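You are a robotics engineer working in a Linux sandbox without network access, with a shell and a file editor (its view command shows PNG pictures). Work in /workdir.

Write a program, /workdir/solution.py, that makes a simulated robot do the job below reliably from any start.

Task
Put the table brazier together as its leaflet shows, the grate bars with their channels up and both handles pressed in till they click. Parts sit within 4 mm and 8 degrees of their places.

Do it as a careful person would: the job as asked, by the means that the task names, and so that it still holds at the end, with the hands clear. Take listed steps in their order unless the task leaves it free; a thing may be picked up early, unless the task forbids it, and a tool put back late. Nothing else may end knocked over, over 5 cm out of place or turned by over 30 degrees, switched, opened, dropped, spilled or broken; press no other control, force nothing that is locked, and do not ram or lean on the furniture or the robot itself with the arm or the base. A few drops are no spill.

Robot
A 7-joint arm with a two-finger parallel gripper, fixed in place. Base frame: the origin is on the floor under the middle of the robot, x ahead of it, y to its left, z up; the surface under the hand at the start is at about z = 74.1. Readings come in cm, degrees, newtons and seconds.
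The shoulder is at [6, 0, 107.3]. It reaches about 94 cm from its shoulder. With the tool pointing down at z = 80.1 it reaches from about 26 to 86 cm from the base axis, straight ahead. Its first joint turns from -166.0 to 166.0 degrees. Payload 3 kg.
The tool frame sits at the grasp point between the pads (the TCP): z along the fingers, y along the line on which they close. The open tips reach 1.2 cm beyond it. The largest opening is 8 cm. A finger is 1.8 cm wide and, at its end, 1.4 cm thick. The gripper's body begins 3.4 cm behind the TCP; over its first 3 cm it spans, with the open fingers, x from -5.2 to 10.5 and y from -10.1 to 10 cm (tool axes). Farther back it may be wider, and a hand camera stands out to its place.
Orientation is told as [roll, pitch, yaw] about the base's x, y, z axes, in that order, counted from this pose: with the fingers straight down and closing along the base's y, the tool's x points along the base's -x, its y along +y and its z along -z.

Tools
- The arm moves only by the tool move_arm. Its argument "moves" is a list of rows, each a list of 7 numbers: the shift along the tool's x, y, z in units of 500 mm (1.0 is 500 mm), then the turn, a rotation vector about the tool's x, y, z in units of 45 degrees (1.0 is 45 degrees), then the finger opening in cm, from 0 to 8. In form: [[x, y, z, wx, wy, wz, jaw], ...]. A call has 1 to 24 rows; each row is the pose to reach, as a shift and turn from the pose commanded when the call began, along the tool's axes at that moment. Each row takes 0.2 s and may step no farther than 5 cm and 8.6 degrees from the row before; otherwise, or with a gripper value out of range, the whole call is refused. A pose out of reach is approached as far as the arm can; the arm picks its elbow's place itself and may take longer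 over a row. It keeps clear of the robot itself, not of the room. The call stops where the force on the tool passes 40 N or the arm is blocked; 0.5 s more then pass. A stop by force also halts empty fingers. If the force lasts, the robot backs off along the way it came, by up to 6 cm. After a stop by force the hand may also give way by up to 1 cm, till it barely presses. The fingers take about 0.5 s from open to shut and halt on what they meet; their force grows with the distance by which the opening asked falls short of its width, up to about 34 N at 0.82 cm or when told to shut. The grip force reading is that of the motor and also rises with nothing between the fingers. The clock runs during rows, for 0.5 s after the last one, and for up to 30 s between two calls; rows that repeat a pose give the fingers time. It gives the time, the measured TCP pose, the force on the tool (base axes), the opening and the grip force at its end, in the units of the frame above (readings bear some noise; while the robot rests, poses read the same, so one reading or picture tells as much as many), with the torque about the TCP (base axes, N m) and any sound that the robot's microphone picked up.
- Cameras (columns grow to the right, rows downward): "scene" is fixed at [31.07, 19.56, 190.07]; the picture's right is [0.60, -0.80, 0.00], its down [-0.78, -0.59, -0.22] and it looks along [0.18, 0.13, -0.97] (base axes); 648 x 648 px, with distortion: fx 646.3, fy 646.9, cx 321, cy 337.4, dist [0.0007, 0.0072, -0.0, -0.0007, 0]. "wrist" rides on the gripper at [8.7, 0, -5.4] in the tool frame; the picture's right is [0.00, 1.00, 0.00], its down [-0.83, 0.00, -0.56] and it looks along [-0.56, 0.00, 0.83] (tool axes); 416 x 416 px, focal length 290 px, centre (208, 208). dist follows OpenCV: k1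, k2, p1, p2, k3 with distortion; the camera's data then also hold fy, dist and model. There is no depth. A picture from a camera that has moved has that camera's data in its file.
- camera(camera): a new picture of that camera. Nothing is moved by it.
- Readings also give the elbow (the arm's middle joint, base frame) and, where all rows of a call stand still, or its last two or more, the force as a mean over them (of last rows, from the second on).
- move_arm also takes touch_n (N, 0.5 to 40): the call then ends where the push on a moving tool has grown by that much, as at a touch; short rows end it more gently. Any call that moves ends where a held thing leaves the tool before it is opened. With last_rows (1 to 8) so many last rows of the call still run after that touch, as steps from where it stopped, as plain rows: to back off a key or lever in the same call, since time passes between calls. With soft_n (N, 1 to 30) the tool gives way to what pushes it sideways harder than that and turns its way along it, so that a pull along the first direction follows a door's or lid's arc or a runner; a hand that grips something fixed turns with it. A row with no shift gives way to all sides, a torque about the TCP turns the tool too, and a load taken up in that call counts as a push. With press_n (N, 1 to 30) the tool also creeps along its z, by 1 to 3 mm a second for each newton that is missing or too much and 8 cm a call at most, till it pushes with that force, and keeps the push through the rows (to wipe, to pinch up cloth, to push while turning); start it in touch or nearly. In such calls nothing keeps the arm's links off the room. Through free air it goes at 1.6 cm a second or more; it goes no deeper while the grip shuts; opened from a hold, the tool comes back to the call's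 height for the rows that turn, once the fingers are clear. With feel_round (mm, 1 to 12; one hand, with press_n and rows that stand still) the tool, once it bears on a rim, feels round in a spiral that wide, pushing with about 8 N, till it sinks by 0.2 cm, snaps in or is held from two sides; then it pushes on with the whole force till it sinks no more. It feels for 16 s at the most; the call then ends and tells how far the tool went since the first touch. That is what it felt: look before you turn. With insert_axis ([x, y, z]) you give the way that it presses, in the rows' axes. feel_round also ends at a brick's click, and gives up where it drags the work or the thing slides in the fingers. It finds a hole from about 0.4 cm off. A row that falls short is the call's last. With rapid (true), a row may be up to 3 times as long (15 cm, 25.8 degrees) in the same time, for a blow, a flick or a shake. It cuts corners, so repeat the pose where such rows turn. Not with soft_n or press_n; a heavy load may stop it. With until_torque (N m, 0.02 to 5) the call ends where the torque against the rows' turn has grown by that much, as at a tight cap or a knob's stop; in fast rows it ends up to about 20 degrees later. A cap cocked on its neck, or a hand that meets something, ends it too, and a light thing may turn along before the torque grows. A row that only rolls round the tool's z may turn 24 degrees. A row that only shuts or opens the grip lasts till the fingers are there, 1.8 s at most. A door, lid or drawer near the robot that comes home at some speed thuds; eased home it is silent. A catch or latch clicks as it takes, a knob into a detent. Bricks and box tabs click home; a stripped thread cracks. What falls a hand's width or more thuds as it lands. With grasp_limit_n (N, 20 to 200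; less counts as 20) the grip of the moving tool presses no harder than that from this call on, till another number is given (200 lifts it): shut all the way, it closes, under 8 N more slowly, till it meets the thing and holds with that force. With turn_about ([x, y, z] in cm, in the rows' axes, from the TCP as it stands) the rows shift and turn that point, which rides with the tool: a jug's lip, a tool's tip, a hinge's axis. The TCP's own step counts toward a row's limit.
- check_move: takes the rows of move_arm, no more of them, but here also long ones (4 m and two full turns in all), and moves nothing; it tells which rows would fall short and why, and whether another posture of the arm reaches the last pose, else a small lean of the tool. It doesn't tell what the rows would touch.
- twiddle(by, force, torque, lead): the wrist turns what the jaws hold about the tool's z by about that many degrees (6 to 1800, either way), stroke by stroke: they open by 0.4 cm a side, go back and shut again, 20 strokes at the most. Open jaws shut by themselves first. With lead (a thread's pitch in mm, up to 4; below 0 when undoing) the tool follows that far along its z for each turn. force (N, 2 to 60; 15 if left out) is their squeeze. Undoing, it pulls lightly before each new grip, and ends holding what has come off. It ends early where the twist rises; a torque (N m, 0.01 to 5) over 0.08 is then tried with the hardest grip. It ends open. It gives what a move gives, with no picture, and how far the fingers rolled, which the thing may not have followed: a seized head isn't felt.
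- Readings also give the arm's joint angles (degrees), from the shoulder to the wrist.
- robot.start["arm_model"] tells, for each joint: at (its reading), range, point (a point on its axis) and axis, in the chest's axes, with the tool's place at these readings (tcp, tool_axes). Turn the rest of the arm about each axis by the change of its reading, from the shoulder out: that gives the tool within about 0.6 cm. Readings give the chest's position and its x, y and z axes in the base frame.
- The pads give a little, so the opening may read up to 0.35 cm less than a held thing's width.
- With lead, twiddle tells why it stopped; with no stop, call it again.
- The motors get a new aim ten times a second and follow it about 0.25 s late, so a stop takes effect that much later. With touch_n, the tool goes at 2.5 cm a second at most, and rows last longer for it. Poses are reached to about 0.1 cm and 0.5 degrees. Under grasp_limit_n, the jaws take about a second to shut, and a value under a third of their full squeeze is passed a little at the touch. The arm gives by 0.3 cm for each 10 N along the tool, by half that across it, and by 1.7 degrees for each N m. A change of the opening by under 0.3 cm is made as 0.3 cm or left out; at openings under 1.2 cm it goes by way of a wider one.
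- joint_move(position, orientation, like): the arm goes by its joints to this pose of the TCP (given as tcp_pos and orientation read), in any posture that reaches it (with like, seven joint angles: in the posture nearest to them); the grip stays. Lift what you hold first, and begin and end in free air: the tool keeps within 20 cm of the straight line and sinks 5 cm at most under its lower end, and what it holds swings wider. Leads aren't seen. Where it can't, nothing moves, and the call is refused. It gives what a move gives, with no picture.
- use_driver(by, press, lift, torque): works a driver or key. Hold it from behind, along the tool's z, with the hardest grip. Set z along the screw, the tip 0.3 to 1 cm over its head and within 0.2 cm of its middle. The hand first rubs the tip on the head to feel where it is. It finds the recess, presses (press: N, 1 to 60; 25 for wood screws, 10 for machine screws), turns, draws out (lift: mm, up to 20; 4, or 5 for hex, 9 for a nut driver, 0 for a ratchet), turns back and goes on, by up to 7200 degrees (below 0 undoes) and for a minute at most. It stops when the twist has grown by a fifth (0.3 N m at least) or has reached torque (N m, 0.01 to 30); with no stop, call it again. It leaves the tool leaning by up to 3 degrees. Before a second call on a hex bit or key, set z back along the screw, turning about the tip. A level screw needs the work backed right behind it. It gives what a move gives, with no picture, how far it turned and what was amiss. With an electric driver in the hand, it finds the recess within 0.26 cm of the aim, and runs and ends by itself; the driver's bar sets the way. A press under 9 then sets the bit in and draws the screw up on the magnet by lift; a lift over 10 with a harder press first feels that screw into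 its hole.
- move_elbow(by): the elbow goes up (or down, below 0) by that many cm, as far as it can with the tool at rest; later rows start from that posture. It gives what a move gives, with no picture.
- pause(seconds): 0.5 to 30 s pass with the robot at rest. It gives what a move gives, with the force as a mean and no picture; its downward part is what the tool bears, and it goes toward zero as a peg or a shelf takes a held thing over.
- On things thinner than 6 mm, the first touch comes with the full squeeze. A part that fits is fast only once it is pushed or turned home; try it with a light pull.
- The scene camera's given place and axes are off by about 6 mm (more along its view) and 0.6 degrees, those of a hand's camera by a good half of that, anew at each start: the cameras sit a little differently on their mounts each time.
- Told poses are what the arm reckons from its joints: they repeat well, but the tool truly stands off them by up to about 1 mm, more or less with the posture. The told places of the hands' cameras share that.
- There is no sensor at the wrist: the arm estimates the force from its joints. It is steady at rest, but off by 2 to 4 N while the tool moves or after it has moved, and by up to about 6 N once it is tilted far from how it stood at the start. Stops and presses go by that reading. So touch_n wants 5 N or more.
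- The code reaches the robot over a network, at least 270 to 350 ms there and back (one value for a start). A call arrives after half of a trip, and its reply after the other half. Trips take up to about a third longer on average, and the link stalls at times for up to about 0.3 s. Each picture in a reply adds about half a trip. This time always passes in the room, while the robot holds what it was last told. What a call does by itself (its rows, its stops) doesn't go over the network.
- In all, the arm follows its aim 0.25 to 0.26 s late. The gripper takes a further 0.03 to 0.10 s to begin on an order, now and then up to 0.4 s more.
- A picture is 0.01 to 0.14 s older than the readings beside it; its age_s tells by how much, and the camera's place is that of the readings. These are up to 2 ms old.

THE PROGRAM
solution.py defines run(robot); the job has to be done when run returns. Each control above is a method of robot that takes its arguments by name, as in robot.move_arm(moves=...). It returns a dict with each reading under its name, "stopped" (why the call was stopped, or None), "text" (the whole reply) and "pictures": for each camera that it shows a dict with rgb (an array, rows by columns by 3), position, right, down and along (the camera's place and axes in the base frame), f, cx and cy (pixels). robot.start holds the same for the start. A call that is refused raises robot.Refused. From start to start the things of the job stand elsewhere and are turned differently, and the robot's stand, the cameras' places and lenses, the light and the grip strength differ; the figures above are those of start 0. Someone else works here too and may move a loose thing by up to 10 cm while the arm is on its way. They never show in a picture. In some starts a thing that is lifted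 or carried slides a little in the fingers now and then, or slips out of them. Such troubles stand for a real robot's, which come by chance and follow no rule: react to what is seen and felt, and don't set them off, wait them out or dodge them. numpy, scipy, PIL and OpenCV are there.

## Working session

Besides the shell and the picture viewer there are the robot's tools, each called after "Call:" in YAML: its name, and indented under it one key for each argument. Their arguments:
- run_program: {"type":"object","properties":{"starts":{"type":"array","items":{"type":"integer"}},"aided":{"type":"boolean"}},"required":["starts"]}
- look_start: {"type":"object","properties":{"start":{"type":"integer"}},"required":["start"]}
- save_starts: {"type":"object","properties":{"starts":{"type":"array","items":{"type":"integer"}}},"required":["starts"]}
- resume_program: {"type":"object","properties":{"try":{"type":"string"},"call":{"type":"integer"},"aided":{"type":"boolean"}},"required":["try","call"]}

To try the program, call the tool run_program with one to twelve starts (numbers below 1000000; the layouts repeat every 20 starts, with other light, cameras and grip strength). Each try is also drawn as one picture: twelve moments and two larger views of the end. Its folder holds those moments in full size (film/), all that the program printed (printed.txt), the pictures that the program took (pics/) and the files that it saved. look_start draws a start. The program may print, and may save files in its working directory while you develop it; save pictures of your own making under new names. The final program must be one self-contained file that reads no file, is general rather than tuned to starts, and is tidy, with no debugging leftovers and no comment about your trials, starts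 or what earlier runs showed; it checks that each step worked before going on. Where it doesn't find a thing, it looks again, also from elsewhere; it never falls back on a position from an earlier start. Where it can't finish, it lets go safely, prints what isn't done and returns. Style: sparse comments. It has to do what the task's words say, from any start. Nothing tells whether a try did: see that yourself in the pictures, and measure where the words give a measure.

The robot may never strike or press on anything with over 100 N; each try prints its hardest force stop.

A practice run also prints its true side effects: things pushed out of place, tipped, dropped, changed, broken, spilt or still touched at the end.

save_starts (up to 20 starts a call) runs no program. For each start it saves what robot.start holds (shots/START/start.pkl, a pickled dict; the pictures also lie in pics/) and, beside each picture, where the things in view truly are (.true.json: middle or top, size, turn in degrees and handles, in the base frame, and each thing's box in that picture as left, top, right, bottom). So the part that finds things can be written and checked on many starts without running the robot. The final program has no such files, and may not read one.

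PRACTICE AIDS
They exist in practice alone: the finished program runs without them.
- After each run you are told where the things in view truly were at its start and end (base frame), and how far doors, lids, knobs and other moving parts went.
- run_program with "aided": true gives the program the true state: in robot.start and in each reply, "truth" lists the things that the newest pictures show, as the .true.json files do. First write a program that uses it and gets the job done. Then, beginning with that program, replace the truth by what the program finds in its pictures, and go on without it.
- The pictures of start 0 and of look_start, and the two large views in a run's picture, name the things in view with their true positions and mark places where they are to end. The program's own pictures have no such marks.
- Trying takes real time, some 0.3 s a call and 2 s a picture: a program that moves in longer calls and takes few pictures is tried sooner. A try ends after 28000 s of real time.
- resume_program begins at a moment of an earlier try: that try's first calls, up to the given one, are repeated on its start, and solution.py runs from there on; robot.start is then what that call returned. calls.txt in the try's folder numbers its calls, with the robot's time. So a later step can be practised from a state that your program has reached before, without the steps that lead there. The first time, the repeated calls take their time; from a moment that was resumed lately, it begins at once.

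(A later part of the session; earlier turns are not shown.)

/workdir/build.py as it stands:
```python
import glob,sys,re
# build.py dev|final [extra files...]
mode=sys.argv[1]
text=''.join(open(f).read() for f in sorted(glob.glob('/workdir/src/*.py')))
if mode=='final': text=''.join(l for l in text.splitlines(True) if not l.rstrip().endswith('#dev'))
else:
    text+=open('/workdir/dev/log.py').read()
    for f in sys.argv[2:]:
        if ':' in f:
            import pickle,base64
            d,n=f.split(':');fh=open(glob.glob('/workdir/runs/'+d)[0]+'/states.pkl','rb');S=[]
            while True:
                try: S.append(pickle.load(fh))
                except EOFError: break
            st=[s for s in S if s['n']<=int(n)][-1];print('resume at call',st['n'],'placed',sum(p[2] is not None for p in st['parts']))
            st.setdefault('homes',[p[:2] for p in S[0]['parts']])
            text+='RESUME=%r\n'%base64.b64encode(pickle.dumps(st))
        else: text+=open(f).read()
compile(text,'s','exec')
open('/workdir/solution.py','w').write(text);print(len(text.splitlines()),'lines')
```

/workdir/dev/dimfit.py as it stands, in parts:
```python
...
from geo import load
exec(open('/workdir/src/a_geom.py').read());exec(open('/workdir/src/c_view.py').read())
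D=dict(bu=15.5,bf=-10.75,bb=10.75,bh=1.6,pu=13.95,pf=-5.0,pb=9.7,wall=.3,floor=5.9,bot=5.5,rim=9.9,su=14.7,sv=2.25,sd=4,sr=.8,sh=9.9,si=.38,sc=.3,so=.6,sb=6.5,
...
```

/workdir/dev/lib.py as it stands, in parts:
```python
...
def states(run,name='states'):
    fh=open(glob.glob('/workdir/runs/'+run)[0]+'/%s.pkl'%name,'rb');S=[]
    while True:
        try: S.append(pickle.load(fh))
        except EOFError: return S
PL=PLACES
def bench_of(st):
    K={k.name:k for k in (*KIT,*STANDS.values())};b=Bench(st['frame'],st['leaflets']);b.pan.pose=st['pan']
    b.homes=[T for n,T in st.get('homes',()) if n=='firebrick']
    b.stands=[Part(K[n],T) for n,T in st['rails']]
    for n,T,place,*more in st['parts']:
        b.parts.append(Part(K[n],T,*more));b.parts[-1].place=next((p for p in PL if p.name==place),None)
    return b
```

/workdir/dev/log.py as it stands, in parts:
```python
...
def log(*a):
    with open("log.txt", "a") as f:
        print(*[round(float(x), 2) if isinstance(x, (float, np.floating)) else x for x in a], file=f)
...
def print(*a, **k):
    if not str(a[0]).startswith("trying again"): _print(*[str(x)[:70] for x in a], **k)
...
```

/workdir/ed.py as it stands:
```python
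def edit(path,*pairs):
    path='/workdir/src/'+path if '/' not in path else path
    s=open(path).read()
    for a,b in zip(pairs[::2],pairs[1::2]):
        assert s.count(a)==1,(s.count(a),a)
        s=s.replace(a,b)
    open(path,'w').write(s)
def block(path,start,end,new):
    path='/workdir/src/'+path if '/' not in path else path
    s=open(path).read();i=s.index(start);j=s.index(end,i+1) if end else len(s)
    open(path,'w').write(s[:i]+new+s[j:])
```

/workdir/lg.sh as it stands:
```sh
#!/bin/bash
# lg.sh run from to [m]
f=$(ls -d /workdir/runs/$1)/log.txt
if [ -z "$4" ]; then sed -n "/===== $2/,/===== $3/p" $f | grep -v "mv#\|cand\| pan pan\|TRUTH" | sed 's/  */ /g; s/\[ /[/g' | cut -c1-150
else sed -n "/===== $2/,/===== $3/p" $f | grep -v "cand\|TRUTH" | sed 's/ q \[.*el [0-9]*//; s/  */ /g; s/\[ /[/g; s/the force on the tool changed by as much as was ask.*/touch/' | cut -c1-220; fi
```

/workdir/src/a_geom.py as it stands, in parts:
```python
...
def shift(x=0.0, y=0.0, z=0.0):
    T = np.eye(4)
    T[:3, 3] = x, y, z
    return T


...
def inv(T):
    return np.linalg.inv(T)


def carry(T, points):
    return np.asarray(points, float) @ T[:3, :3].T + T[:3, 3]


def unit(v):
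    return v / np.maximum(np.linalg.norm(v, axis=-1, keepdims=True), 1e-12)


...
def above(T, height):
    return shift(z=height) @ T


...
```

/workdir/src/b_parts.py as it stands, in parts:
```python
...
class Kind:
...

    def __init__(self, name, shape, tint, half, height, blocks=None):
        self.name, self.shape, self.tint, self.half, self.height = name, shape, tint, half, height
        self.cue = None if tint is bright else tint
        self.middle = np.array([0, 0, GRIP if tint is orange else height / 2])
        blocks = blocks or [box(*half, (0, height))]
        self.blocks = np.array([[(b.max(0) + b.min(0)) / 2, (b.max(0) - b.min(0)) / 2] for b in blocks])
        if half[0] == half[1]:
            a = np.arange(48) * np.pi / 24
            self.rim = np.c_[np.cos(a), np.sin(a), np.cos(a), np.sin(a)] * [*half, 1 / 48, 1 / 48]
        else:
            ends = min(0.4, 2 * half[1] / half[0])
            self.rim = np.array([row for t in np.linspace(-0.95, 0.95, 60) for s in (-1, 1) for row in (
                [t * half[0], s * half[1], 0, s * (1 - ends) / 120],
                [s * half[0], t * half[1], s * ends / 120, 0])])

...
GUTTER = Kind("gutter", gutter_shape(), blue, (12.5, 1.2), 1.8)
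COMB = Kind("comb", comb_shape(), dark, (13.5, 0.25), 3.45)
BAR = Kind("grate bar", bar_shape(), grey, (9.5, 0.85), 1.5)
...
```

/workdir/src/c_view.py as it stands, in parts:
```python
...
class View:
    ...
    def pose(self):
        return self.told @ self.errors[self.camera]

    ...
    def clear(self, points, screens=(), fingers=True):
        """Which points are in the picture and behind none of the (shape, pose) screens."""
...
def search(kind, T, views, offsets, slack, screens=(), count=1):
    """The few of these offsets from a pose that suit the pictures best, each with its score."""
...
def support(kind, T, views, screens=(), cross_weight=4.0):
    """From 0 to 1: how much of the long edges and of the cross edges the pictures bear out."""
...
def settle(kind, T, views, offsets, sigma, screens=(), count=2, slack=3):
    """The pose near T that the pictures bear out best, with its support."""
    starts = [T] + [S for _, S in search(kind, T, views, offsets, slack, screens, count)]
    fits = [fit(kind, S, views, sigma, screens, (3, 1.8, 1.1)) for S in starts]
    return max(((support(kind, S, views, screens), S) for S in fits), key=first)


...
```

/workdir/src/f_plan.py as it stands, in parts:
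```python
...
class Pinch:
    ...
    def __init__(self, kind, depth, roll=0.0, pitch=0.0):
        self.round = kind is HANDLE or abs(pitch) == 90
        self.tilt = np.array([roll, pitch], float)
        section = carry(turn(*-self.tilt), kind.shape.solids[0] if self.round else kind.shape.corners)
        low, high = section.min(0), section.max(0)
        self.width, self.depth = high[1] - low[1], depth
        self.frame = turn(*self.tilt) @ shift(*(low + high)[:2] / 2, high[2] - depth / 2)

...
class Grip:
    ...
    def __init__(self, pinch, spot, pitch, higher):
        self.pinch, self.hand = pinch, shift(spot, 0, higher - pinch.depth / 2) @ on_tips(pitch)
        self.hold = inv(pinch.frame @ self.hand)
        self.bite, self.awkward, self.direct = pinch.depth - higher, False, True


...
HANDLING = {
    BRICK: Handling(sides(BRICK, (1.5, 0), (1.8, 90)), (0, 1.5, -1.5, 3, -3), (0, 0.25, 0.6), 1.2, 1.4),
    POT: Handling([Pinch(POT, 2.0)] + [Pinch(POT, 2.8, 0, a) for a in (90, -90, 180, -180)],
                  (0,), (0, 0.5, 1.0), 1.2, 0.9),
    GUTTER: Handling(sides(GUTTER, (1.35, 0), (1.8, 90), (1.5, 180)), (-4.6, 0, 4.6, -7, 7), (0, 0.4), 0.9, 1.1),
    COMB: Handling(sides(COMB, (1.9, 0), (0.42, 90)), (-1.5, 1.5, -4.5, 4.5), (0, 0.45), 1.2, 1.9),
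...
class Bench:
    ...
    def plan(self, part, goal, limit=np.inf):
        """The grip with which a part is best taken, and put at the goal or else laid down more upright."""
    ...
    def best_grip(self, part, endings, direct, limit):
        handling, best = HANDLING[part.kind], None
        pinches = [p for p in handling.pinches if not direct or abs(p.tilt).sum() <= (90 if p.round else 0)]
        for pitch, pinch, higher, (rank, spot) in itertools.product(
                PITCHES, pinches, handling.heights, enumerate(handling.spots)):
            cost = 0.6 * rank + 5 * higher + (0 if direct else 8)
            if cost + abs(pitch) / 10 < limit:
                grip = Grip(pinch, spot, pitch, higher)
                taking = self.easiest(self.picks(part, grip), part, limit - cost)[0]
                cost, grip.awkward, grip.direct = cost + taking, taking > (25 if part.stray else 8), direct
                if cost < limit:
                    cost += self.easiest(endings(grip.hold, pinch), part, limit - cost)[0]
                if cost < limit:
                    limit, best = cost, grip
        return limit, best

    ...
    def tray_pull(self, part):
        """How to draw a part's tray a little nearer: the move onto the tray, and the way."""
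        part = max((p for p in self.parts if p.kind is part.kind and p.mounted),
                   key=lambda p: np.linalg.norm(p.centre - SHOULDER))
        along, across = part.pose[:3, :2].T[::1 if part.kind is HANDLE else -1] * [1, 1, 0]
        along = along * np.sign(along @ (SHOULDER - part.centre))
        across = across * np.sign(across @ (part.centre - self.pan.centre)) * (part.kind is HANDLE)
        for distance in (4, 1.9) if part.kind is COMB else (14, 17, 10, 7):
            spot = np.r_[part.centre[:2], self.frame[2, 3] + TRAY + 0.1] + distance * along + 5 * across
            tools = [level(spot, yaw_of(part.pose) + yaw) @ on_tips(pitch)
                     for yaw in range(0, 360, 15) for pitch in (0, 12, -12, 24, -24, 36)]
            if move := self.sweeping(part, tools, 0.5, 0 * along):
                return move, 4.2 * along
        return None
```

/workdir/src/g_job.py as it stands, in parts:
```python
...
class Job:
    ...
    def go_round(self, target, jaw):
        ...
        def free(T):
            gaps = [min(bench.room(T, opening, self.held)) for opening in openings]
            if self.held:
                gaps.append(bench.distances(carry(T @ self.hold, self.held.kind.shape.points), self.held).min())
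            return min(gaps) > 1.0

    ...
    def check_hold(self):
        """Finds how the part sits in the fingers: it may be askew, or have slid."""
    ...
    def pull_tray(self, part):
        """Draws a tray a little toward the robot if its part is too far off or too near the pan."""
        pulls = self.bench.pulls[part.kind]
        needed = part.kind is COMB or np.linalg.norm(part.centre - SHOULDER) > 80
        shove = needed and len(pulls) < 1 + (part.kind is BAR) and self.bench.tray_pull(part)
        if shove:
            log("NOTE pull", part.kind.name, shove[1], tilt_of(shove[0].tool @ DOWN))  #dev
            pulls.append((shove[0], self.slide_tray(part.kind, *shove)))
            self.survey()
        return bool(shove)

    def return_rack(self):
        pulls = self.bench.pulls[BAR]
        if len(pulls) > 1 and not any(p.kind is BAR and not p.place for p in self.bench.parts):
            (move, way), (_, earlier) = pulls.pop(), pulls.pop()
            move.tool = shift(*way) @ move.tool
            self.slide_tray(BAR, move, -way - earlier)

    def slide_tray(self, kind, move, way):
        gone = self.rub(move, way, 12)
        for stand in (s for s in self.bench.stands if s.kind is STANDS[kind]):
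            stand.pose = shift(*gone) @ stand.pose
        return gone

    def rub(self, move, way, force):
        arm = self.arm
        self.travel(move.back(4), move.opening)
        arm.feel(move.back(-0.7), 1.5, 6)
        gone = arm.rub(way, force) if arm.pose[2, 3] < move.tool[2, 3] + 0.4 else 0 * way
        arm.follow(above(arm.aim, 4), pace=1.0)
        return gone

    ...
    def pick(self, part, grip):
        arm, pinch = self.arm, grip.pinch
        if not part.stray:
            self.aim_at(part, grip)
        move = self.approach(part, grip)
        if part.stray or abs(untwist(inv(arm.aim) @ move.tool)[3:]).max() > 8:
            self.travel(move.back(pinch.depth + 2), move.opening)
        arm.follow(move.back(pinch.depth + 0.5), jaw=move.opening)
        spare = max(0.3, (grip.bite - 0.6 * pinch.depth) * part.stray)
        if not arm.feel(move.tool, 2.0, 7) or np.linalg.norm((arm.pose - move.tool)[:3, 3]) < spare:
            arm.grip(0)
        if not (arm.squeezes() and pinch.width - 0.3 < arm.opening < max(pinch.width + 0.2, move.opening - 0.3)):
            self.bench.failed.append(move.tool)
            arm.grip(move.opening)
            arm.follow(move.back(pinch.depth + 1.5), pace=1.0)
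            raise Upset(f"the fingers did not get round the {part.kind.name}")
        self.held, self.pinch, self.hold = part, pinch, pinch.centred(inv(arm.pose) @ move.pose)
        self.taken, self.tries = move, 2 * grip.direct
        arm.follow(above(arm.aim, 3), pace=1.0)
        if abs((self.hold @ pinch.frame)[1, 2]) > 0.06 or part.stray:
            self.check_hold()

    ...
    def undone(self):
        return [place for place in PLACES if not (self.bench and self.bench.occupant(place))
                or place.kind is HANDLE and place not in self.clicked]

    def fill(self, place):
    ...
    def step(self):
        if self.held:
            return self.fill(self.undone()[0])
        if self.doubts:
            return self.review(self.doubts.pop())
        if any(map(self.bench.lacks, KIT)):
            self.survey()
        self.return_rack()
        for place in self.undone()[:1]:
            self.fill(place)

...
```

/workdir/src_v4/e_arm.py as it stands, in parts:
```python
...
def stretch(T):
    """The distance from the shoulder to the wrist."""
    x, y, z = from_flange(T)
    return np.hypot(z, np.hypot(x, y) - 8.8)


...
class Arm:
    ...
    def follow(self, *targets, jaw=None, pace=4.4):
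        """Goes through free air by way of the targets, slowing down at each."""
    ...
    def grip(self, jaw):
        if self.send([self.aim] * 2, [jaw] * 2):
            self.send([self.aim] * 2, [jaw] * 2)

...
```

```bash
cd /workdir && cp -r src src_v5 && python3 - <<'E'
from ed import *
edit('c_view.py','''    return max(((support(kind, S, views, screens), S) for S in fits), key=first)
''','''    quality, T = max(((support(kind, S, views, screens), S) for S in fits), key=first)
    alike = [(support(kind, T @ shift(x), views, screens) - 0.015, T @ shift(x)) for x in kind.repeats]
    return max([(quality, T)] + alike, key=first)
''')
edit('b_parts.py','''    def __init__(self, name, shape, tint, half, height, blocks=None):
        self.name, self.shape, self.tint, self.half, self.height = name, shape, tint, half, height
''','''    def __init__(self, name, shape, tint, half, height, blocks=None, repeats=()):
        self.name, self.shape, self.tint, self.half, self.height = name, shape, tint, half, height
        self.repeats = repeats  # shifts along its length after which it looks much the same
''','''(13.5, 0.25), 3.45)''','''(13.5, 0.25), 3.45, repeats=(-3, 3))''')
edit('f_plan.py','''                cost, grip.awkward, grip.direct = cost + taking, taking > (25 if part.stray else 8), direct
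''','''                cost, grip.awkward, grip.direct = cost + taking, taking > bearable, direct
''','''        handling, best = HANDLING[part.kind], None
''','''        handling, best = HANDLING[part.kind], None
        bearable = 25 if part.stray else 1 if part.kind is COMB else 8
''','''        """How to draw a part's tray a little nearer: the move onto the tray, and the way."""
''','''        """How to draw a part's tray nearer: the move onto the tray, and the way."""
''','''        for distance in (4, 1.9) if part.kind is COMB else (14, 17, 10, 7):
''','''        length = carry(inv(self.pan.pose), part.centre)[1] + 20.4 if part.kind is COMB else 4.2
        if not 0.5 < length < 9:
            return None
        for distance in (4, 1.9) if part.kind is COMB else (14, 17, 10, 7):
''','''                return move, 4.2 * along''','''                return move, length * along''')
block('g_job.py','    def return_rack(self):','    def slide_tray(','''    def return_trays(self):
        """Slides back the emptied trays that were drawn far."""
        for kind, pulls in self.bench.pulls.items():
            way = sum(gone for _, gone in pulls)
            if np.linalg.norm(way) > 4.4 and not any(place.kind is kind for place in self.undone()):
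                move, gone = pulls[-1]
                move.tool = shift(*gone) @ move.tool
                pulls.clear()
                self.slide_tray(kind, move, unit(way) - way)

''')
edit('g_job.py','self.return_rack()','self.return_trays()','''        """Draws a tray a little toward the robot if''','''        """Draws a tray toward the robot if''',
'''        if self.held:
            return self.fill(self.undone()[0])''','''        if self.held:
            self.check_hold()
            return self.fill(self.undone()[0])''',
'''        arm.follow(above(arm.aim, 3), pace=1.0)
        if abs((self.hold''','''        arm.follow(above(arm.aim, 3), pace=0.7)
        if abs((self.hold''')
E
python3 - <<'E'
import re,glob
import numpy as np
Q={}
for f in glob.glob('/workdir/runs/03[2-6]*/log.txt')+glob.glob('/workdir/runs/02[5-9]*/log.txt'):
    for l in open(f):
        m=re.search(r'#\d+ (refit|hold) (.*) moved .*support ([\d.]+) err \[(.*?)\]',l)
        if m:
            e=np.array(m.group(4).split(),float)
            if np.linalg.norm(e[1:])<1: Q.setdefault(m.group(1,2),[]).append(abs(e[0]))
for k in sorted(Q): print(k,len(Q[k]),np.percentile(Q[k],[50,95,99,100]).round(2))
E
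```

```text
('hold', 'comb') 51 [0.04 1.72 2.96 2.96]
('hold', 'firebrick') 64 [0.03 0.07 0.09 0.1 ]
('hold', 'grate bar') 197 [0.03 0.1  0.26 0.3 ]
('hold', 'gutter') 29 [0.03 0.09 0.1  0.1 ]
('refit', 'comb') 115 [0.03 0.09 2.97 3.76]
('refit', 'firebrick') 244 [0.04 0.11 0.15 0.31]
('refit', 'grate bar') 633 [0.03 0.1  0.13 0.15]
('refit', 'gutter') 60 [0.03 0.09 0.1  0.1 ]
```

```bash
cd /workdir && python3 - <<'E'
from ed import *
edit('g_job.py','if arm.pose[2, 3] < move.tool[2, 3] + 0.4 else 0 * way','if abs(arm.pose - move.tool)[2, 3] < 0.4 else 0 * way')
E
grep -h -A2 "NOTE pull\|NOTE drag" runs/03[2-6]*/log.txt runs/02[5-9]*/log.txt | grep "mv#" | awk '{print $1,$4,$5,$6,$7}' | tr -d '[]' | paste - - | awk '{printf "%s ", $0; print ""}' | head -12; python3 build.py dev; export OMP_NUM_THREADS=1; cat > t45.py <<'E'
exec(open('dev/lib.py').read())
for run in sorted(glob.glob('runs/036*')):
    S=states(run[5:])
    st=next(s for s in S if sum(p[2] is not None for p in s['parts'])==6)
    b=bench_of(st);c=[p for p in b.parts if p.kind is COMB];goal=b.pan.pose@PL[6].pose
    r=b.tray_pull(c[0]);print(run,[(round(x[0],1),x[1] and x[1].awkward) for x in (b.plan(p,goal) for p in c)],r and (r[1],stretch(shift(*r[1])@r[0].tool)))
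E
python3 t45.py
```

```text
mv#246 41.34 26.83 80.05 	mv#247 41.34 26.78 75.97  
mv#196 46.72 15.98 80.29 	mv#197 46.62 15.93 76.37  
mv#189 41.81 18.6 79.65 	mv#190 41.79 18.59 75.6  
mv#181 46.77 4.45 79.8 	mv#182 46.79 4.32 75.8  
mv#201 42.4 14.28 79.88 0.	mv#202 42.49 14.3 75.87 0. 
mv#179 45.71 20.13 79.21 	mv#180 45.69 20.1 75.13 -0.1 
mv#388 58.04 55.04 79.16 	mv#389 58.06 55. 75.13  
mv#163 48.28 2.64 79.28 	mv#164 48.29 2.64 75.27  
mv#163 49.22 3.45 81.15 	mv#164 49.16 3.49 77.09  
mv#164 48.3 2.53 80.68 -0.3	mv#165 48.23 2.56 76.69 -0.3 
mv#194 57.37 17.33 80.52 -0.3	mv#195 57.47 17.33 76.49  
mv#208 46.79 4.13 79.85 	mv#209 46.73 4.21 75.84  
2131 lines
runs/036_start80 [(np.float64(21.2), np.True_), (np.float64(9.7), np.True_)] (array([-4.15, -3.41, -0.  ]), np.float64(33.959313184121925))
runs/036_start82 [(np.float64(2.1), np.True_), (np.float64(19.8), np.True_)] (array([-4.52, -0.33, -0.  ]), np.float64(34.07112452031999))
runs/036_start84 [(np.float64(0.6), np.False_), (np.float64(16.4), np.True_)] (array([-2.14, -0.38, -0.  ]), np.float64(33.2812537215489))
runs/036_start85 [(np.float64(3.9), np.True_), (np.float64(19.7), np.True_)] (array([-4.84, -0.16, -0.  ]), np.float64(31.386724433868295))
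runs/036_start87 [(np.float64(16.1), np.True_), (np.float64(26.8), np.True_)] (array([-6.27, -0.63, -0.  ]), np.float64(26.567318135054364))
runs/036_start88 [(np.float64(19.6), np.True_), (np.float64(0.6), np.False_)] (array([-3.92, -0.4 , -0.  ]), np.float64(35.84890763775428))
runs/036_start90 [(np.float64(16.1), np.True_), (np.float64(26.8), np.True_)] (array([-6.4 ,  0.82, -0.  ]), np.float64(29.483248366654415))
runs/036_start93 [(np.float64(16.0), np.True_), (np.float64(27.5), np.True_)] (array([-6.39,  0.17, -0.  ]), np.float64(29.725236133134462))
```

Call:
run_program:
  starts: [81,83,86,89,94,95,97,98]
  aided: true

```text
start 81: the program ran to its end; ended at 753 s after 307 calls; force stops 0; side effects: none; picture: runs/037_start81/film.png
truly, at the start (base frame, cm): brazier pan middle [73.6, 15.0, 78.9], turned -94.0 degrees; grate bar middle [55.8, 51.7, 76.8], turned -14.0 degrees; grate bar middle [59.1, 50.8, 76.8], turned -14.0 degrees; grate bar middle [62.4, 50.0, 76.8], turned -14.0 degrees; grate bar middle [65.7, 49.2, 76.8], turned -14.0 degrees; grate bar middle [69.0, 48.3, 76.8], turned -14.0 degrees; grate bar middle [72.3, 47.5, 76.8], turned -14.0 degrees; grate bar middle [75.6, 46.7, 76.8], turned -14.0 degrees; grate bar middle [78.9, 45.8, 76.8], turned -14.0 degrees; grate bar middle [82.2, 45.0, 76.8], turned -14.0 degrees; grate comb middle [55.6, 17.4, 76.6], turned -93.0 degrees; grate comb middle [59.4, 17.1, 76.6], turned -93.0 degrees; grease gutter middle [51.2, 17.6, 75.7], turned -93.0 degrees; small firebrick middle [52.1, -15.3, 75.8], turned -104.0 degrees; small firebrick middle [60.4, -21.6, 75.8], turned -7.0 degrees; small firebrick middle [68.0, -22.5, 75.8], turned -7.0 degrees
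truly, at the end (base frame, cm): brazier pan middle [73.7, 15.1, 78.9], turned -94.0 degrees; grate bar middle [55.8, 51.7, 76.8], turned -14.0 degrees; grate bar middle [59.1, 50.8, 76.8], turned -14.0 degrees; grate bar middle [62.4, 50.0, 76.8], turned -14.0 degrees; grate bar middle [65.7, 49.2, 76.8], turned -14.0 degrees; grate bar middle [69.0, 48.3, 76.8], turned -14.0 degrees; grate bar middle [72.3, 47.5, 76.8], turned -14.0 degrees; grate bar middle [75.6, 46.7, 76.8], turned -14.0 degrees; grate bar middle [78.9, 45.8, 76.8], turned -14.0 degrees; grate bar middle [82.2, 45.0, 76.8], turned -14.0 degrees; grate comb middle [81.9, 14.5, 83.8], turned -94.0 degrees; grate comb middle [58.9, 16.5, 74.2], turned -87.0 degrees; grease gutter middle [65.8, 15.6, 82.6], turned -94.0 degrees; small firebrick middle [76.1, 18.1, 80.8], turned -94.0 degrees; small firebrick middle [76.6, 24.2, 80.8], turned -94.0 degrees; small firebrick middle [75.3, 5.6, 80.8], turned -94.0 degrees
not done: comb 2, grate bar 1, grate bar 2, grate bar 3, grate bar 4,

start 83: the program ran to its end; ended at 1163 s after 540 calls; force stops 1, the hardest at 40 N; side effects: none; picture: runs/037_start83/film.png
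truly, at the start (base frame, cm): brazier pan middle [71.9, 10.4, 78.9], turned -85.0 degrees; grate bar middle [49.8, 39.0, 76.8], turned 8.0 degrees; grate bar middle [53.2, 39.4, 76.8], turned 8.0 degrees; grate bar middle [56.5, 39.9, 76.8], turned 8.0 degrees; grate bar middle [59.9, 40.4, 76.8], turned 8.0 degrees; grate bar middle [63.3, 40.8, 76.8], turned 8.0 degrees; grate bar middle [66.6, 41.3, 76.8], turned 8.0 degrees; grate bar middle [70.0, 41.8, 76.8], turned 8.0 degrees; grate bar middle [73.4, 42.2, 76.8], turned 8.0 degrees; grate bar middle [76.7, 42.7, 76.8], turned 8.0 degrees; grate comb middle [52.1, 8.7, 76.6], turned -86.0 degrees; grate comb middle [55.9, 8.9, 76.6], turned -86.0 degrees; grease gutter middle [47.7, 8.4, 75.7], turned -86.0 degrees; small firebrick middle [56.9, -30.6, 75.8], turned -166.0 degrees; small firebrick middle [63.9, -23.9, 75.8], turned 4.0 degrees; small firebrick middle [77.2, -29.0, 75.8], turned -161.0 degrees
truly, at the end (base frame, cm): brazier pan middle [72.0, 10.4, 78.9], turned -85.0 degrees; grate bar middle [74.3, -1.4, 85.2], turned -85.0 degrees; grate bar middle [74.0, 1.6, 85.2], turned -85.0 degrees; grate bar middle [73.8, 4.6, 85.2], turned -86.0 degrees; grate bar middle [73.5, 7.6, 85.2], turned -85.0 degrees; grate bar middle [73.2, 10.6, 85.2], turned -86.0 degrees; grate bar middle [73.0, 13.6, 85.2], turned -85.0 degrees; grate bar middle [72.8, 16.6, 85.2], turned -85.0 degrees; grate bar middle [72.5, 19.5, 85.2], turned -85.0 degrees; grate bar middle [72.3, 22.5, 85.2], turned -85.0 degrees; grate comb middle [80.2, 11.1, 83.8], turned -85.0 degrees; grate comb middle [68.4, 10.2, 83.8], turned -85.0 degrees; grease gutter middle [64.1, 9.7, 82.6], turned -85.0 degrees; small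 firebrick middle [73.5, 19.9, 80.8], turned 95.0 degrees; small firebrick middle [75.1, 1.2, 80.8], turned -85.0 degrees; small firebrick middle [74.0, 13.7, 80.8], turned 95.0 degrees
the brazier is assembled

start 86: the program ran to its end; ended at 1123 s after 547 calls; force stops 1, the hardest at 40 N; side effects: none; picture: runs/037_start86/film.png
truly, at the start (base frame, cm): brazier pan middle [72.0, 19.0, 78.5], turned -94.0 degrees; grate bar middle [53.2, 48.8, 76.4], turned 2.0 degrees; grate bar middle [56.6, 48.9, 76.4], turned 2.0 degrees; grate bar middle [60.0, 49.0, 76.4], turned 2.0 degrees; grate bar middle [63.4, 49.1, 76.4], turned 2.0 degrees; grate bar middle [66.8, 49.2, 76.4], turned 2.0 degrees; grate bar middle [70.2, 49.3, 76.4], turned 2.0 degrees; grate bar middle [73.6, 49.4, 76.4], turned 2.0 degrees; grate bar middle [77.0, 49.5, 76.4], turned 2.0 degrees; grate bar middle [80.4, 49.6, 76.4], turned 2.0 degrees; grate comb middle [52.1, 19.8, 76.2], turned -93.0 degrees; grate comb middle [55.9, 19.6, 76.2], turned -93.0 degrees; grease gutter middle [47.7, 20.1, 75.4], turned -93.0 degrees; small firebrick middle [56.4, -18.7, 75.5], turned -170.0 degrees; small firebrick middle [64.9, -15.4, 75.5], turned -1.0 degrees; small firebrick middle [72.5, -15.6, 75.5], turned -1.0 degrees
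truly, at the end (base frame, cm): brazier pan middle [72.1, 19.1, 78.5], turned -94.0 degrees; grate bar middle [72.5, 7.1, 84.8], turned -94.0 degrees; grate bar middle [72.7, 10.1, 84.8], turned -94.0 degrees; grate bar middle [72.9, 13.1, 84.8], turned -94.0 degrees; grate bar middle [73.0, 16.1, 84.8], turned -94.0 degrees; grate bar middle [73.3, 19.1, 84.8], turned -94.0 degrees; grate bar middle [73.5, 22.1, 84.8], turned -94.0 degrees; grate bar middle [73.7, 25.1, 84.8], turned -94.0 degrees; grate bar middle [74.0, 28.0, 84.8], turned -94.0 degrees; grate bar middle [74.2, 31.1, 84.8], turned -94.0 degrees; grate comb middle [80.2, 18.6, 83.4], turned -94.0 degrees; grate comb middle [68.4, 19.4, 83.4], turned -94.0 degrees; grease gutter middle [64.1, 19.6, 82.3], turned -94.0 degrees; small firebrick middle [74.9, 28.3, 80.5], turned 86.0 degrees; small firebrick middle [73.6, 9.6, 80.5], turned -94.0 degrees; small firebrick middle [74.1, 15.8, 80.5], turned -94.0 degrees
the brazier is assembled

start 89: the program ran to its end; ended at 1365 s after 580 calls; force stops 0; side effects: none; picture: runs/037_start89/film.png
truly, at the start (base frame, cm): brazier pan middle [66.1, -5.7, 78.5], turned -97.0 degrees; grate bar middle [56.3, 29.9, 76.4], turned -14.0 degrees; grate bar middle [59.6, 29.1, 76.4], turned -14.0 degrees; grate bar middle [62.9, 28.3, 76.4], turned -14.0 degrees; grate bar middle [66.2, 27.5, 76.4], turned -14.0 degrees; grate bar middle [69.5, 26.7, 76.4], turned -14.0 degrees; grate bar middle [72.9, 25.9, 76.4], turned -14.0 degrees; grate bar middle [76.2, 25.1, 76.4], turned -14.0 degrees; grate bar middle [79.5, 24.3, 76.4], turned -14.0 degrees; grate bar middle [82.8, 23.5, 76.4], turned -14.0 degrees; grate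 comb middle [49.0, -3.7, 76.2], turned -97.0 degrees; grate comb middle [52.8, -4.2, 76.2], turned -97.0 degrees; grease gutter middle [41.7, -2.5, 74.8], turned 84.0 degrees; small firebrick middle [42.6, -36.5, 75.4], turned -61.0 degrees; small firebrick middle [52.3, -36.8, 75.4], turned -7.0 degrees; small firebrick middle [59.8, -37.7, 75.4], turned -7.0 degrees
truly, at the end (base frame, cm): brazier pan middle [66.2, -5.7, 78.5], turned -97.0 degrees; grate bar middle [66.2, -17.7, 84.8], turned -97.0 degrees; grate bar middle [66.5, -14.8, 84.8], turned -97.0 degrees; grate bar middle [66.8, -11.8, 84.8], turned -97.0 degrees; grate bar middle [67.1, -8.8, 84.8], turned -97.0 degrees; grate bar middle [67.5, -5.8, 84.8], turned -97.0 degrees; grate bar middle [67.8, -2.8, 84.8], turned -97.0 degrees; grate bar middle [68.1, 0.1, 84.8], turned -97.0 degrees; grate bar middle [68.5, 3.1, 84.8], turned -97.0 degrees; grate bar middle [68.9, 6.2, 84.8], turned -97.0 degrees; grate comb middle [74.3, -6.6, 83.4], turned -97.0 degrees; grate comb middle [62.6, -5.2, 83.4], turned -97.0 degrees; grease gutter middle [58.3, -4.9, 82.2], turned 83.0 degrees; small firebrick middle [67.3, -15.3, 80.4], turned -97.0 degrees; small firebrick middle [68.9, -2.8, 80.4], turned -97.0 degrees; small firebrick middle [69.5, 3.3, 80.4], turned -96.0 degrees
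the brazier is assembled

start 94: the program ran to its end; ended at 1123 s after 510 calls; force stops 1, the hardest at 40 N; side effects: none; picture: runs/037_start94/film.png
truly, at the start (base frame, cm): brazier pan middle [72.3, 25.8, 79.3], turned -86.0 degrees; grate bar middle [46.2, 58.2, 77.2], turned -2.0 degrees; grate bar middle [49.6, 58.2, 77.2], turned -2.0 degrees; grate bar middle [53.0, 58.1, 77.2], turned -2.0 degrees; grate bar middle [56.4, 58.0, 77.2], turned -2.0 degrees; grate bar middle [59.8, 57.9, 77.2], turned -2.0 degrees; grate bar middle [63.2, 57.8, 77.2], turned -2.0 degrees; grate bar middle [66.6, 57.7, 77.2], turned -2.0 degrees; grate bar middle [70.0, 57.6, 77.2], turned -2.0 degrees; grate bar middle [73.4, 57.5, 77.2], turned -2.0 degrees; grate comb middle [52.1, 25.1, 77.0], turned -88.0 degrees; grate comb middle [55.9, 25.3, 77.0], turned -88.0 degrees; grease gutter middle [47.7, 25.0, 76.1], turned -88.0 degrees; small firebrick middle [52.9, -13.6, 76.2], turned 143.0 degrees; small firebrick middle [61.6, -6.8, 76.2], turned 4.0 degrees; small firebrick middle [69.2, -6.2, 76.2], turned 4.0 degrees
truly, at the end (base frame, cm): brazier pan middle [72.4, 25.9, 79.3], turned -86.0 degrees; grate bar middle [74.5, 14.1, 85.6], turned -86.0 degrees; grate bar middle [74.2, 17.0, 85.6], turned -86.0 degrees; grate bar middle [74.0, 20.0, 85.6], turned -86.0 degrees; grate bar middle [73.9, 23.0, 85.6], turned -86.0 degrees; grate bar middle [73.7, 26.0, 85.6], turned -86.0 degrees; grate bar middle [73.5, 29.0, 85.6], turned -86.0 degrees; grate bar middle [73.2, 32.0, 85.6], turned -86.0 degrees; grate bar middle [73.1, 35.0, 85.6], turned -86.0 degrees; grate bar middle [72.7, 38.0, 85.6], turned -86.0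 degrees; grate comb middle [80.5, 26.5, 84.2], turned -86.0 degrees; grate comb middle [68.7, 25.7, 84.2], turned -86.0 degrees; grease gutter middle [64.5, 25.3, 83.0], turned -86.0 degrees; small firebrick middle [74.0, 35.4, 81.2], turned 94.0 degrees; small firebrick middle [75.2, 16.8, 81.2], turned -86.0 degrees; small firebrick middle [74.4, 29.1, 81.2], turned -86.0 degrees
the brazier is assembled

start 95: the program ran to its end; ended at 979 s after 486 calls; force stops 0; side effects: none; picture: runs/037_start95/film.png
truly, at the start (base frame, cm): brazier pan middle [63.2, 3.5, 79.0], turned -92.0 degrees; grate bar middle [52.8, 36.6, 76.9], turned 1.0 degrees; grate bar middle [56.2, 36.7, 76.9], turned 1.0 degrees; grate bar middle [59.6, 36.7, 76.9], turned 1.0 degrees; grate bar middle [63.0, 36.7, 76.9], turned 1.0 degrees; grate bar middle [66.4, 36.8, 76.9], turned 1.0 degrees; grate bar middle [69.8, 36.8, 76.9], turned 1.0 degrees; grate bar middle [73.2, 36.8, 76.9], turned 1.0 degrees; grate bar middle [76.6, 36.9, 76.9], turned 1.0 degrees; grate bar middle [80.0, 36.9, 76.9], turned 1.0 degrees; grate comb middle [45.3, 6.3, 76.7], turned -94.0 degrees; grate comb middle [49.1, 6.0, 76.7], turned -94.0 degrees; grease gutter middle [40.9, 6.6, 75.8], turned -94.0 degrees; small firebrick middle [42.2, -24.5, 75.9], turned -102.0 degrees; small firebrick middle [51.0, -34.7, 75.9], turned 177.0 degrees; small firebrick middle [58.9, -28.6, 75.9], turned -2.0 degrees
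truly, at the end (base frame, cm): brazier pan middle [63.3, 3.6, 79.0], turned -92.0 degrees; grate bar middle [64.1, -8.3, 85.3], turned -92.0 degrees; grate bar middle [64.3, -5.3, 85.3], turned -92.0 degrees; grate bar middle [64.4, -2.3, 85.3], turned -92.0 degrees; grate bar middle [64.4, 0.7, 85.3], turned -92.0 degrees; grate bar middle [64.5, 3.7, 85.3], turned -92.0 degrees; grate bar middle [64.6, 6.7, 85.3], turned -92.0 degrees; grate bar middle [64.8, 9.7, 85.3], turned -92.0 degrees; grate bar middle [64.9, 12.6, 85.3], turned -92.0 degrees; grate bar middle [65.0, 15.7, 85.3], turned -92.0 degrees; grate comb middle [71.5, 3.4, 83.9], turned -92.0 degrees; grate comb middle [59.7, 3.8, 83.9], turned -92.0 degrees; grease gutter middle [55.3, 3.9, 82.7], turned -92.0 degrees; small firebrick middle [65.6, 6.7, 80.9], turned -92.0 degrees; small firebrick middle [65.9, 12.9, 80.9], turned 88.0 degrees; small firebrick middle [65.2, -5.8, 80.9], turned -92.0 degrees
the brazier is assembled

start 97: the program ran to its end; ended at 943 s after 463 calls; force stops 0; side effects: none; picture: runs/037_start97/film.png
truly, at the start (base frame, cm): brazier pan middle [66.7, 3.4, 79.6], turned -89.0 degrees; grate bar middle [44.7, 31.3, 77.5], turned 3.0 degrees; grate bar middle [48.1, 31.5, 77.5], turned 3.0 degrees; grate bar middle [51.5, 31.7, 77.5], turned 3.0 degrees; grate bar middle [54.9, 31.9, 77.5], turned 3.0 degrees; grate bar middle [58.3, 32.1, 77.5], turned 3.0 degrees; grate bar middle [61.7, 32.3, 77.5], turned 3.0 degrees; grate bar middle [65.1, 32.5, 77.5], turned 3.0 degrees; grate bar middle [68.5, 32.7, 77.5], turned 3.0 degrees; grate bar middle [71.9, 32.9, 77.5], turned 3.0 degrees; grate comb middle [48.4, 1.1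, 77.3], turned -90.0 degrees; grate comb middle [52.2, 1.1, 77.3], turned -90.0 degrees; grease gutter middle [44.0, 1.1, 76.4], turned -90.0 degrees; small firebrick middle [54.0, -36.7, 76.5], turned 19.0 degrees; small firebrick middle [61.2, -34.3, 76.5], turned 19.0 degrees; small firebrick middle [68.4, -31.9, 76.5], turned 19.0 degrees
truly, at the end (base frame, cm): brazier pan middle [66.8, 3.4, 79.6], turned -89.0 degrees; grate bar middle [68.3, -8.4, 85.9], turned -89.0 degrees; grate bar middle [68.2, -5.5, 85.9], turned -89.0 degrees; grate bar middle [68.1, -2.5, 85.9], turned -89.0 degrees; grate bar middle [68.0, 0.5, 85.9], turned -89.0 degrees; grate bar middle [68.0, 3.5, 85.9], turned -89.0 degrees; grate bar middle [68.0, 6.5, 85.9], turned -89.0 degrees; grate bar middle [67.8, 9.5, 85.9], turned -89.0 degrees; grate bar middle [67.8, 12.5, 85.9], turned -89.0 degrees; grate bar middle [67.7, 15.6, 85.9], turned -89.0 degrees; grate comb middle [75.0, 3.7, 84.5], turned -89.0 degrees; grate comb middle [63.2, 3.5, 84.5], turned -89.0 degrees; grease gutter middle [58.8, 3.3, 83.3], turned -89.0 degrees; small firebrick middle [68.8, 12.8, 81.5], turned 91.0 degrees; small firebrick middle [69.2, -5.9, 81.5], turned -89.0 degrees; small firebrick middle [68.9, 6.7, 81.5], turned -89.0 degrees
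the brazier is assembled

start 98: the program ran to its end; ended at 1106 s after 518 calls; force stops 0; side effects: none; picture: runs/037_start98/film.png
truly, at the start (base frame, cm): brazier pan middle [69.1, 14.4, 79.0], turned -97.0 degrees; grate bar middle [49.7, 47.3, 76.9], turned -2.0 degrees; grate bar middle [53.1, 47.2, 76.9], turned -2.0 degrees; grate bar middle [56.5, 47.1, 76.9], turned -2.0 degrees; grate bar middle [59.9, 47.0, 76.9], turned -2.0 degrees; grate bar middle [63.3, 46.9, 76.9], turned -2.0 degrees; grate bar middle [66.7, 46.8, 76.9], turned -2.0 degrees; grate bar middle [70.1, 46.7, 76.9], turned -2.0 degrees; grate bar middle [73.5, 46.6, 76.9], turned -2.0 degrees; grate bar middle [76.9, 46.5, 76.9], turned -2.0 degrees; grate comb middle [49.8, 19.7, 76.7], turned -97.0 degrees; grate comb middle [53.6, 19.3, 76.7], turned -97.0 degrees; grease gutter middle [45.5, 20.3, 75.9], turned -97.0 degrees; small firebrick middle [46.2, -13.5, 76.0], turned -116.0 degrees; small firebrick middle [55.5, -17.4, 76.0], turned -4.0 degrees; small firebrick middle [62.3, -24.0, 76.0], turned 169.0 degrees
truly, at the end (base frame, cm): brazier pan middle [69.2, 14.3, 79.0], turned -97.0 degrees; grate bar middle [69.0, 2.3, 85.3], turned -97.0 degrees; grate bar middle [69.2, 5.3, 85.3], turned -97.0 degrees; grate bar middle [69.7, 8.2, 85.3], turned -97.0 degrees; grate bar middle [70.0, 11.2, 85.3], turned -97.0 degrees; grate bar middle [70.3, 14.2, 85.3], turned -97.0 degrees; grate bar middle [70.7, 17.2, 85.3], turned -97.0 degrees; grate bar middle [71.2, 20.1, 85.3], turned -97.0 degrees; grate bar middle [71.5, 23.1, 85.3], turned -97.0 degrees; grate bar middle [71.9, 26.1, 85.3], turned -97.0 degrees; grate comb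 middle [77.3, 13.4, 83.9], turned -97.0 degrees; grate comb middle [65.5, 14.8, 83.9], turned -97.0 degrees; grease gutter middle [61.3, 15.3, 82.8], turned -97.0 degrees; small firebrick middle [70.2, 4.7, 81.0], turned -97.0 degrees; small firebrick middle [72.5, 23.3, 81.0], turned -97.0 degrees; small firebrick middle [71.8, 17.2, 81.0], turned 83.0 degrees
the brazier is assembled
```

```bash
cd /workdir && python3 sm.py '037*' x 1100; ./lg.sh 037_start81 "comb 2" "xxx" m | sed 's/ M \[[^]]*\]//; s/ miss \[[^]]*\]//' | cut -c1-170 | head -40
```

```text
037_start81 (end comb 2 #307) | [brick 1] #45 high 0.35; #47 slide -0.0,-0.6,-0; [brick 3] #86 the part slipped out of the fingers; #97 found 1.22 [ 32. -19. 2.] 0; #105 slide -0.0,-0.6,8; [brick 4] #123 the part slipped out of the fingers; #134 found 1.52 [36. 9. 2.] 9; [comb 1] #196 pull comb [-6.03 0.37 -0. ] 0.0; #200 survey; [comb 2] #252 the part slipped out of the fingers; #262 found 1.27 [ -0. -15. 0.] 97; #262 the hand can't get at the comb
037_start83 (end handle 2 #540) | [brick 1] #51 FORCE 40 N  4.65 4.99 0.0; [brick 4] #99 drag firebrick [-4.58 -7.75 0. ] inf; #103 survey; #125 tray [0.02 0.02]; #125 drag firebrick [-3.08 -5.15 0. ] inf; #130 survey; #152 tray [0.01 0.02]; #152 push firebrick [ 0.72 -2.91 0. ] 13.75 0.0; [comb 2] #258 pull comb [-4.21 -0.27 -0. ] 0.0; #262 survey; [bar 9] #476 slide -0.1,0.3,0
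037_start86 (end handle 2 #547) | [brick 2] #66 FORCE 40 N  0.0 4.38 30.0; [gutter] #150 slide -0.1,-0.4,5; [comb 1] #161 pull comb [-4.28 0.22 -0. ] 0.0; #165 survey; #175 unwind; [bar 7] #361 the fingers did not get round the grate bar; [bar 8] #393 pull grate bar [-4.2 -0.1 -0. ] 0.0; #397 survey; [bar 9] #441 pull grate bar [-4.2 -0.16 -0. ] 0.0; #445 survey
037_start89 (end handle 2 #580) | #31 survey; #64 found 0.83 [33. -3. 2.] 2; [brick 1] #80 the fingers did not get round the firebrick; #92 found 0.99 [27. 2. 2.] 0; #92 unsure firebrick False; [comb 1] #218 pull comb [-6.87 0.81 -0. ] 0.0; #222 survey; #261 found 1.0 [22. 3. 5.] 143; [handle 1] #503 lay [ 30. -22. 2.] 85 lean 34; #528 found 0.95 [ 34. -20. 2.] 84
037_start94 (end handle 2 #510) | #31 survey; [comb 2] #200 pull comb [-3.94 -0.14 -0. ] 0.0; #204 survey; [bar 9] #410 pull grate bar [-4.19 0.21 -0. ] 12.0; #414 FORCE 40 N  0.5 0.53 0.0; #414 the hand met something on its way; #431 found 0.77 [-32. 1. 3.] 0; #431 unsure grate bar False
037_start95 (end handle 2 #486) | [pot] #125 the part slipped out of the fingers; #136 found 1.73 [ 22. -19. 3.] 0; [comb 1] #180 pull comb [-6.15 0.45 -0. ] 0.0; #184 survey; [bar 4] #322 slide -0.1,-0.2,3
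037_start97 (end handle 2 #463) | [brick 2] #63 slide 0.0,-0.3,-0; [gutter] #148 slide -0.1,-0.3,3; [comb 1] #159 pull comb [-5.78 0.02 -0. ] 0.0; #163 survey
037_start98 (end handle 2 #518) | [brick 1] #36 the firebrick is not where it was; #36 survey; [gutter] #179 high 0.35; [comb 2] #212 pull comb [-4.36 0.54 -0. ] 0.0; #216 survey; [handle 2] #476 the part slipped out of the fingers; #493 found 1.27 [22. 3. 5.] 5
===== comb 2
plan 1.08 [0. 0.] [-1.5 0.25 -0. ]
 lean 0.06 wrist 18.03 42.16 1.7 [1.86 0.78]
 mv#244 t552.7 n13 [48.65 10.94 86.33] [0.1 0. 81.4] F [-0.6 0.9 -0.4] jaw 8.0 7.97 0.0 
 #245 refit comb moved [0.02 -0.03 -0.01 -0.54 0.06 0.1 ] support 0.72 err [-0.03 -0.07 -0.08] tilt 0.79 0
 lean 0.12 wrist 18.07 42.19 1.7 [1.85 0.77]
 mv#246 t555.1 n4 [53.47 15.8 81.44] [0.2 0. 81.4] F [-0.9 1. 0.6] jaw 4.0 3.98 0.0 
 #247 refit comb moved [0.01 -0.01 0.01 -0.16 -0.04 0.02] support 0.62 err [-0.02 -0.07 -0.07] tilt 0.94 0
 lean 0.08 wrist 18.11 42.18 1.7 [1.85 0.78]
 mv#248 t557.6 n4 [53.45 15.76 80. ] [0.1 0. 81.4] F [0.2 0.6 0.1] jaw 1.7 1.67 0.0 
 mv#249 t559.9 n7 [53.4 15.77 77.55] [0.1 0. 81.4] F [-1.6 0. 0. ] jaw 1.7 1.67 0.0 {'touch_n': 7} 
 mv#250 t561.4 n2 [53.4 15.77 77.59] [0.1 0.4 81.8] F [-1.7 -0.2 0.3] jaw 0.0 0.5 30.3 
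 mv#251 t563.7 n7 [53.45 15.86 80.62] [-0.1 0.2 81.7] F [0.3 0.7 -3.6] jaw 0.0 0.47 30.7 
put [0. 0. 0.6 -0. -0. 180. ] [0.4 3.39] 57.03 28.8
 mv#252 t566.5 n10 [69.58 13.83 88.62] [1.1 0.4 86. ] F [-0.5 -0.3 -0.2] jaw 0.0 0.0 23.3 stopped in row 10: the held thing left the tool; the commanded pose 
MISHAP the part slipped out of the fingers
 mv#253 t571.2 n19 [67.43 16.26 93.85] [-0.3 4.3 -48. ] F [-2.2 -1.3 -0.3] jaw 8.0 7.96 0.1 
 mv#255 t574.6 n10 [65.94 13.02 93.84] [0.2 2.3 12.3] F [-0.8 -0.5 -0.3] jaw 8.0 7.96 0.0 
 mv#257 t577.8 n8 [70.32 15.8 93.84] [-0.2 32.2 42.5] F [-1.1 -1.1 -0.4] jaw 8.0 7.96 0.0 
 mv#259 t580.8 n8 [68.54 10.72 93.94] [-0.1 3.9 72.3] F [-0.4 0.2 1. ] jaw 8.0 7.96 0.0 
 mv#261 t584.6 n11 [71.08 12.46 94.15] [0. 9.2 137.1] F [0.9 -0.7 -3.1] jaw 8.0 7.96 0.0 
NOTE review
 #262 pan pan moved [-0.01 0.01 0. -0. -0. -0.01] support 0.55 err [0.06 -0.01 -0.02] tilt 0.0 0
NOTE sign comb 1.28
 #262 stray comb moved [0. 0. 0. -0. -0. -0.] support 1.27 err [-0.05 -0.08 -0.07] tilt 97.27 90
NOTE found 1.27 [-0. -15. 0.] 97 
 recheck firebrick 0.93 0.93 False firebrick 1
 recheck firebrick 0.9 0.73 False firebrick 2
 recheck gutter 0.87 0.12 False gutter
 recheck firebrick 0.92 0.22 False firebrick 3
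 recheck firebrick 0.93 0.27 False firebrick 4
 recheck comb 0.84 0.97 False comb 1
===== comb 2
MISHAP the hand can't get at the comb
 mv#263 t612.6 n24 [54.93 20.25 93.23] [0. 4.3 -40.3] F [-0.5 1.7 0.1] jaw 8.0 7.96 0.1 
 mv#264 t613.7 n1 [54.74 20.34 93.23] [0. 4.3 -42.5] F [0.1 -0.2 0.5] jaw 8.0 7.96 0.0 
 mv#266 t617.2 n10 [52.8 14.57 93.11] [-0.1 2.3 17.4] F [0.1 -0.8 1.4] jaw 8.0 7.96 0.0 
 mv#268 t620.2 n8 [61.34 19.05 93.81] [0. 32.4 47. ] F [-0.5 0.8 -1.3] jaw 8.0 7.96 0.0 
 mv#270 t623.3 n8 [57.69 10.84 93.27] [-0.3 4.3 77.5] F [0.4 -1.4 0.1] jaw 8.0 7.96 0.0 
 mv#272 t627.1 n11 [62.28 13.86 93.64] [0. 9.1 142.4] F [0.5 1.9 -1. ] jaw 8.0 7.96 0.1 
```

```bash
cd /workdir && python3 show.py 037_start81 254 256 258 260 262 265 267 269 271
```

```text
(no output)
```

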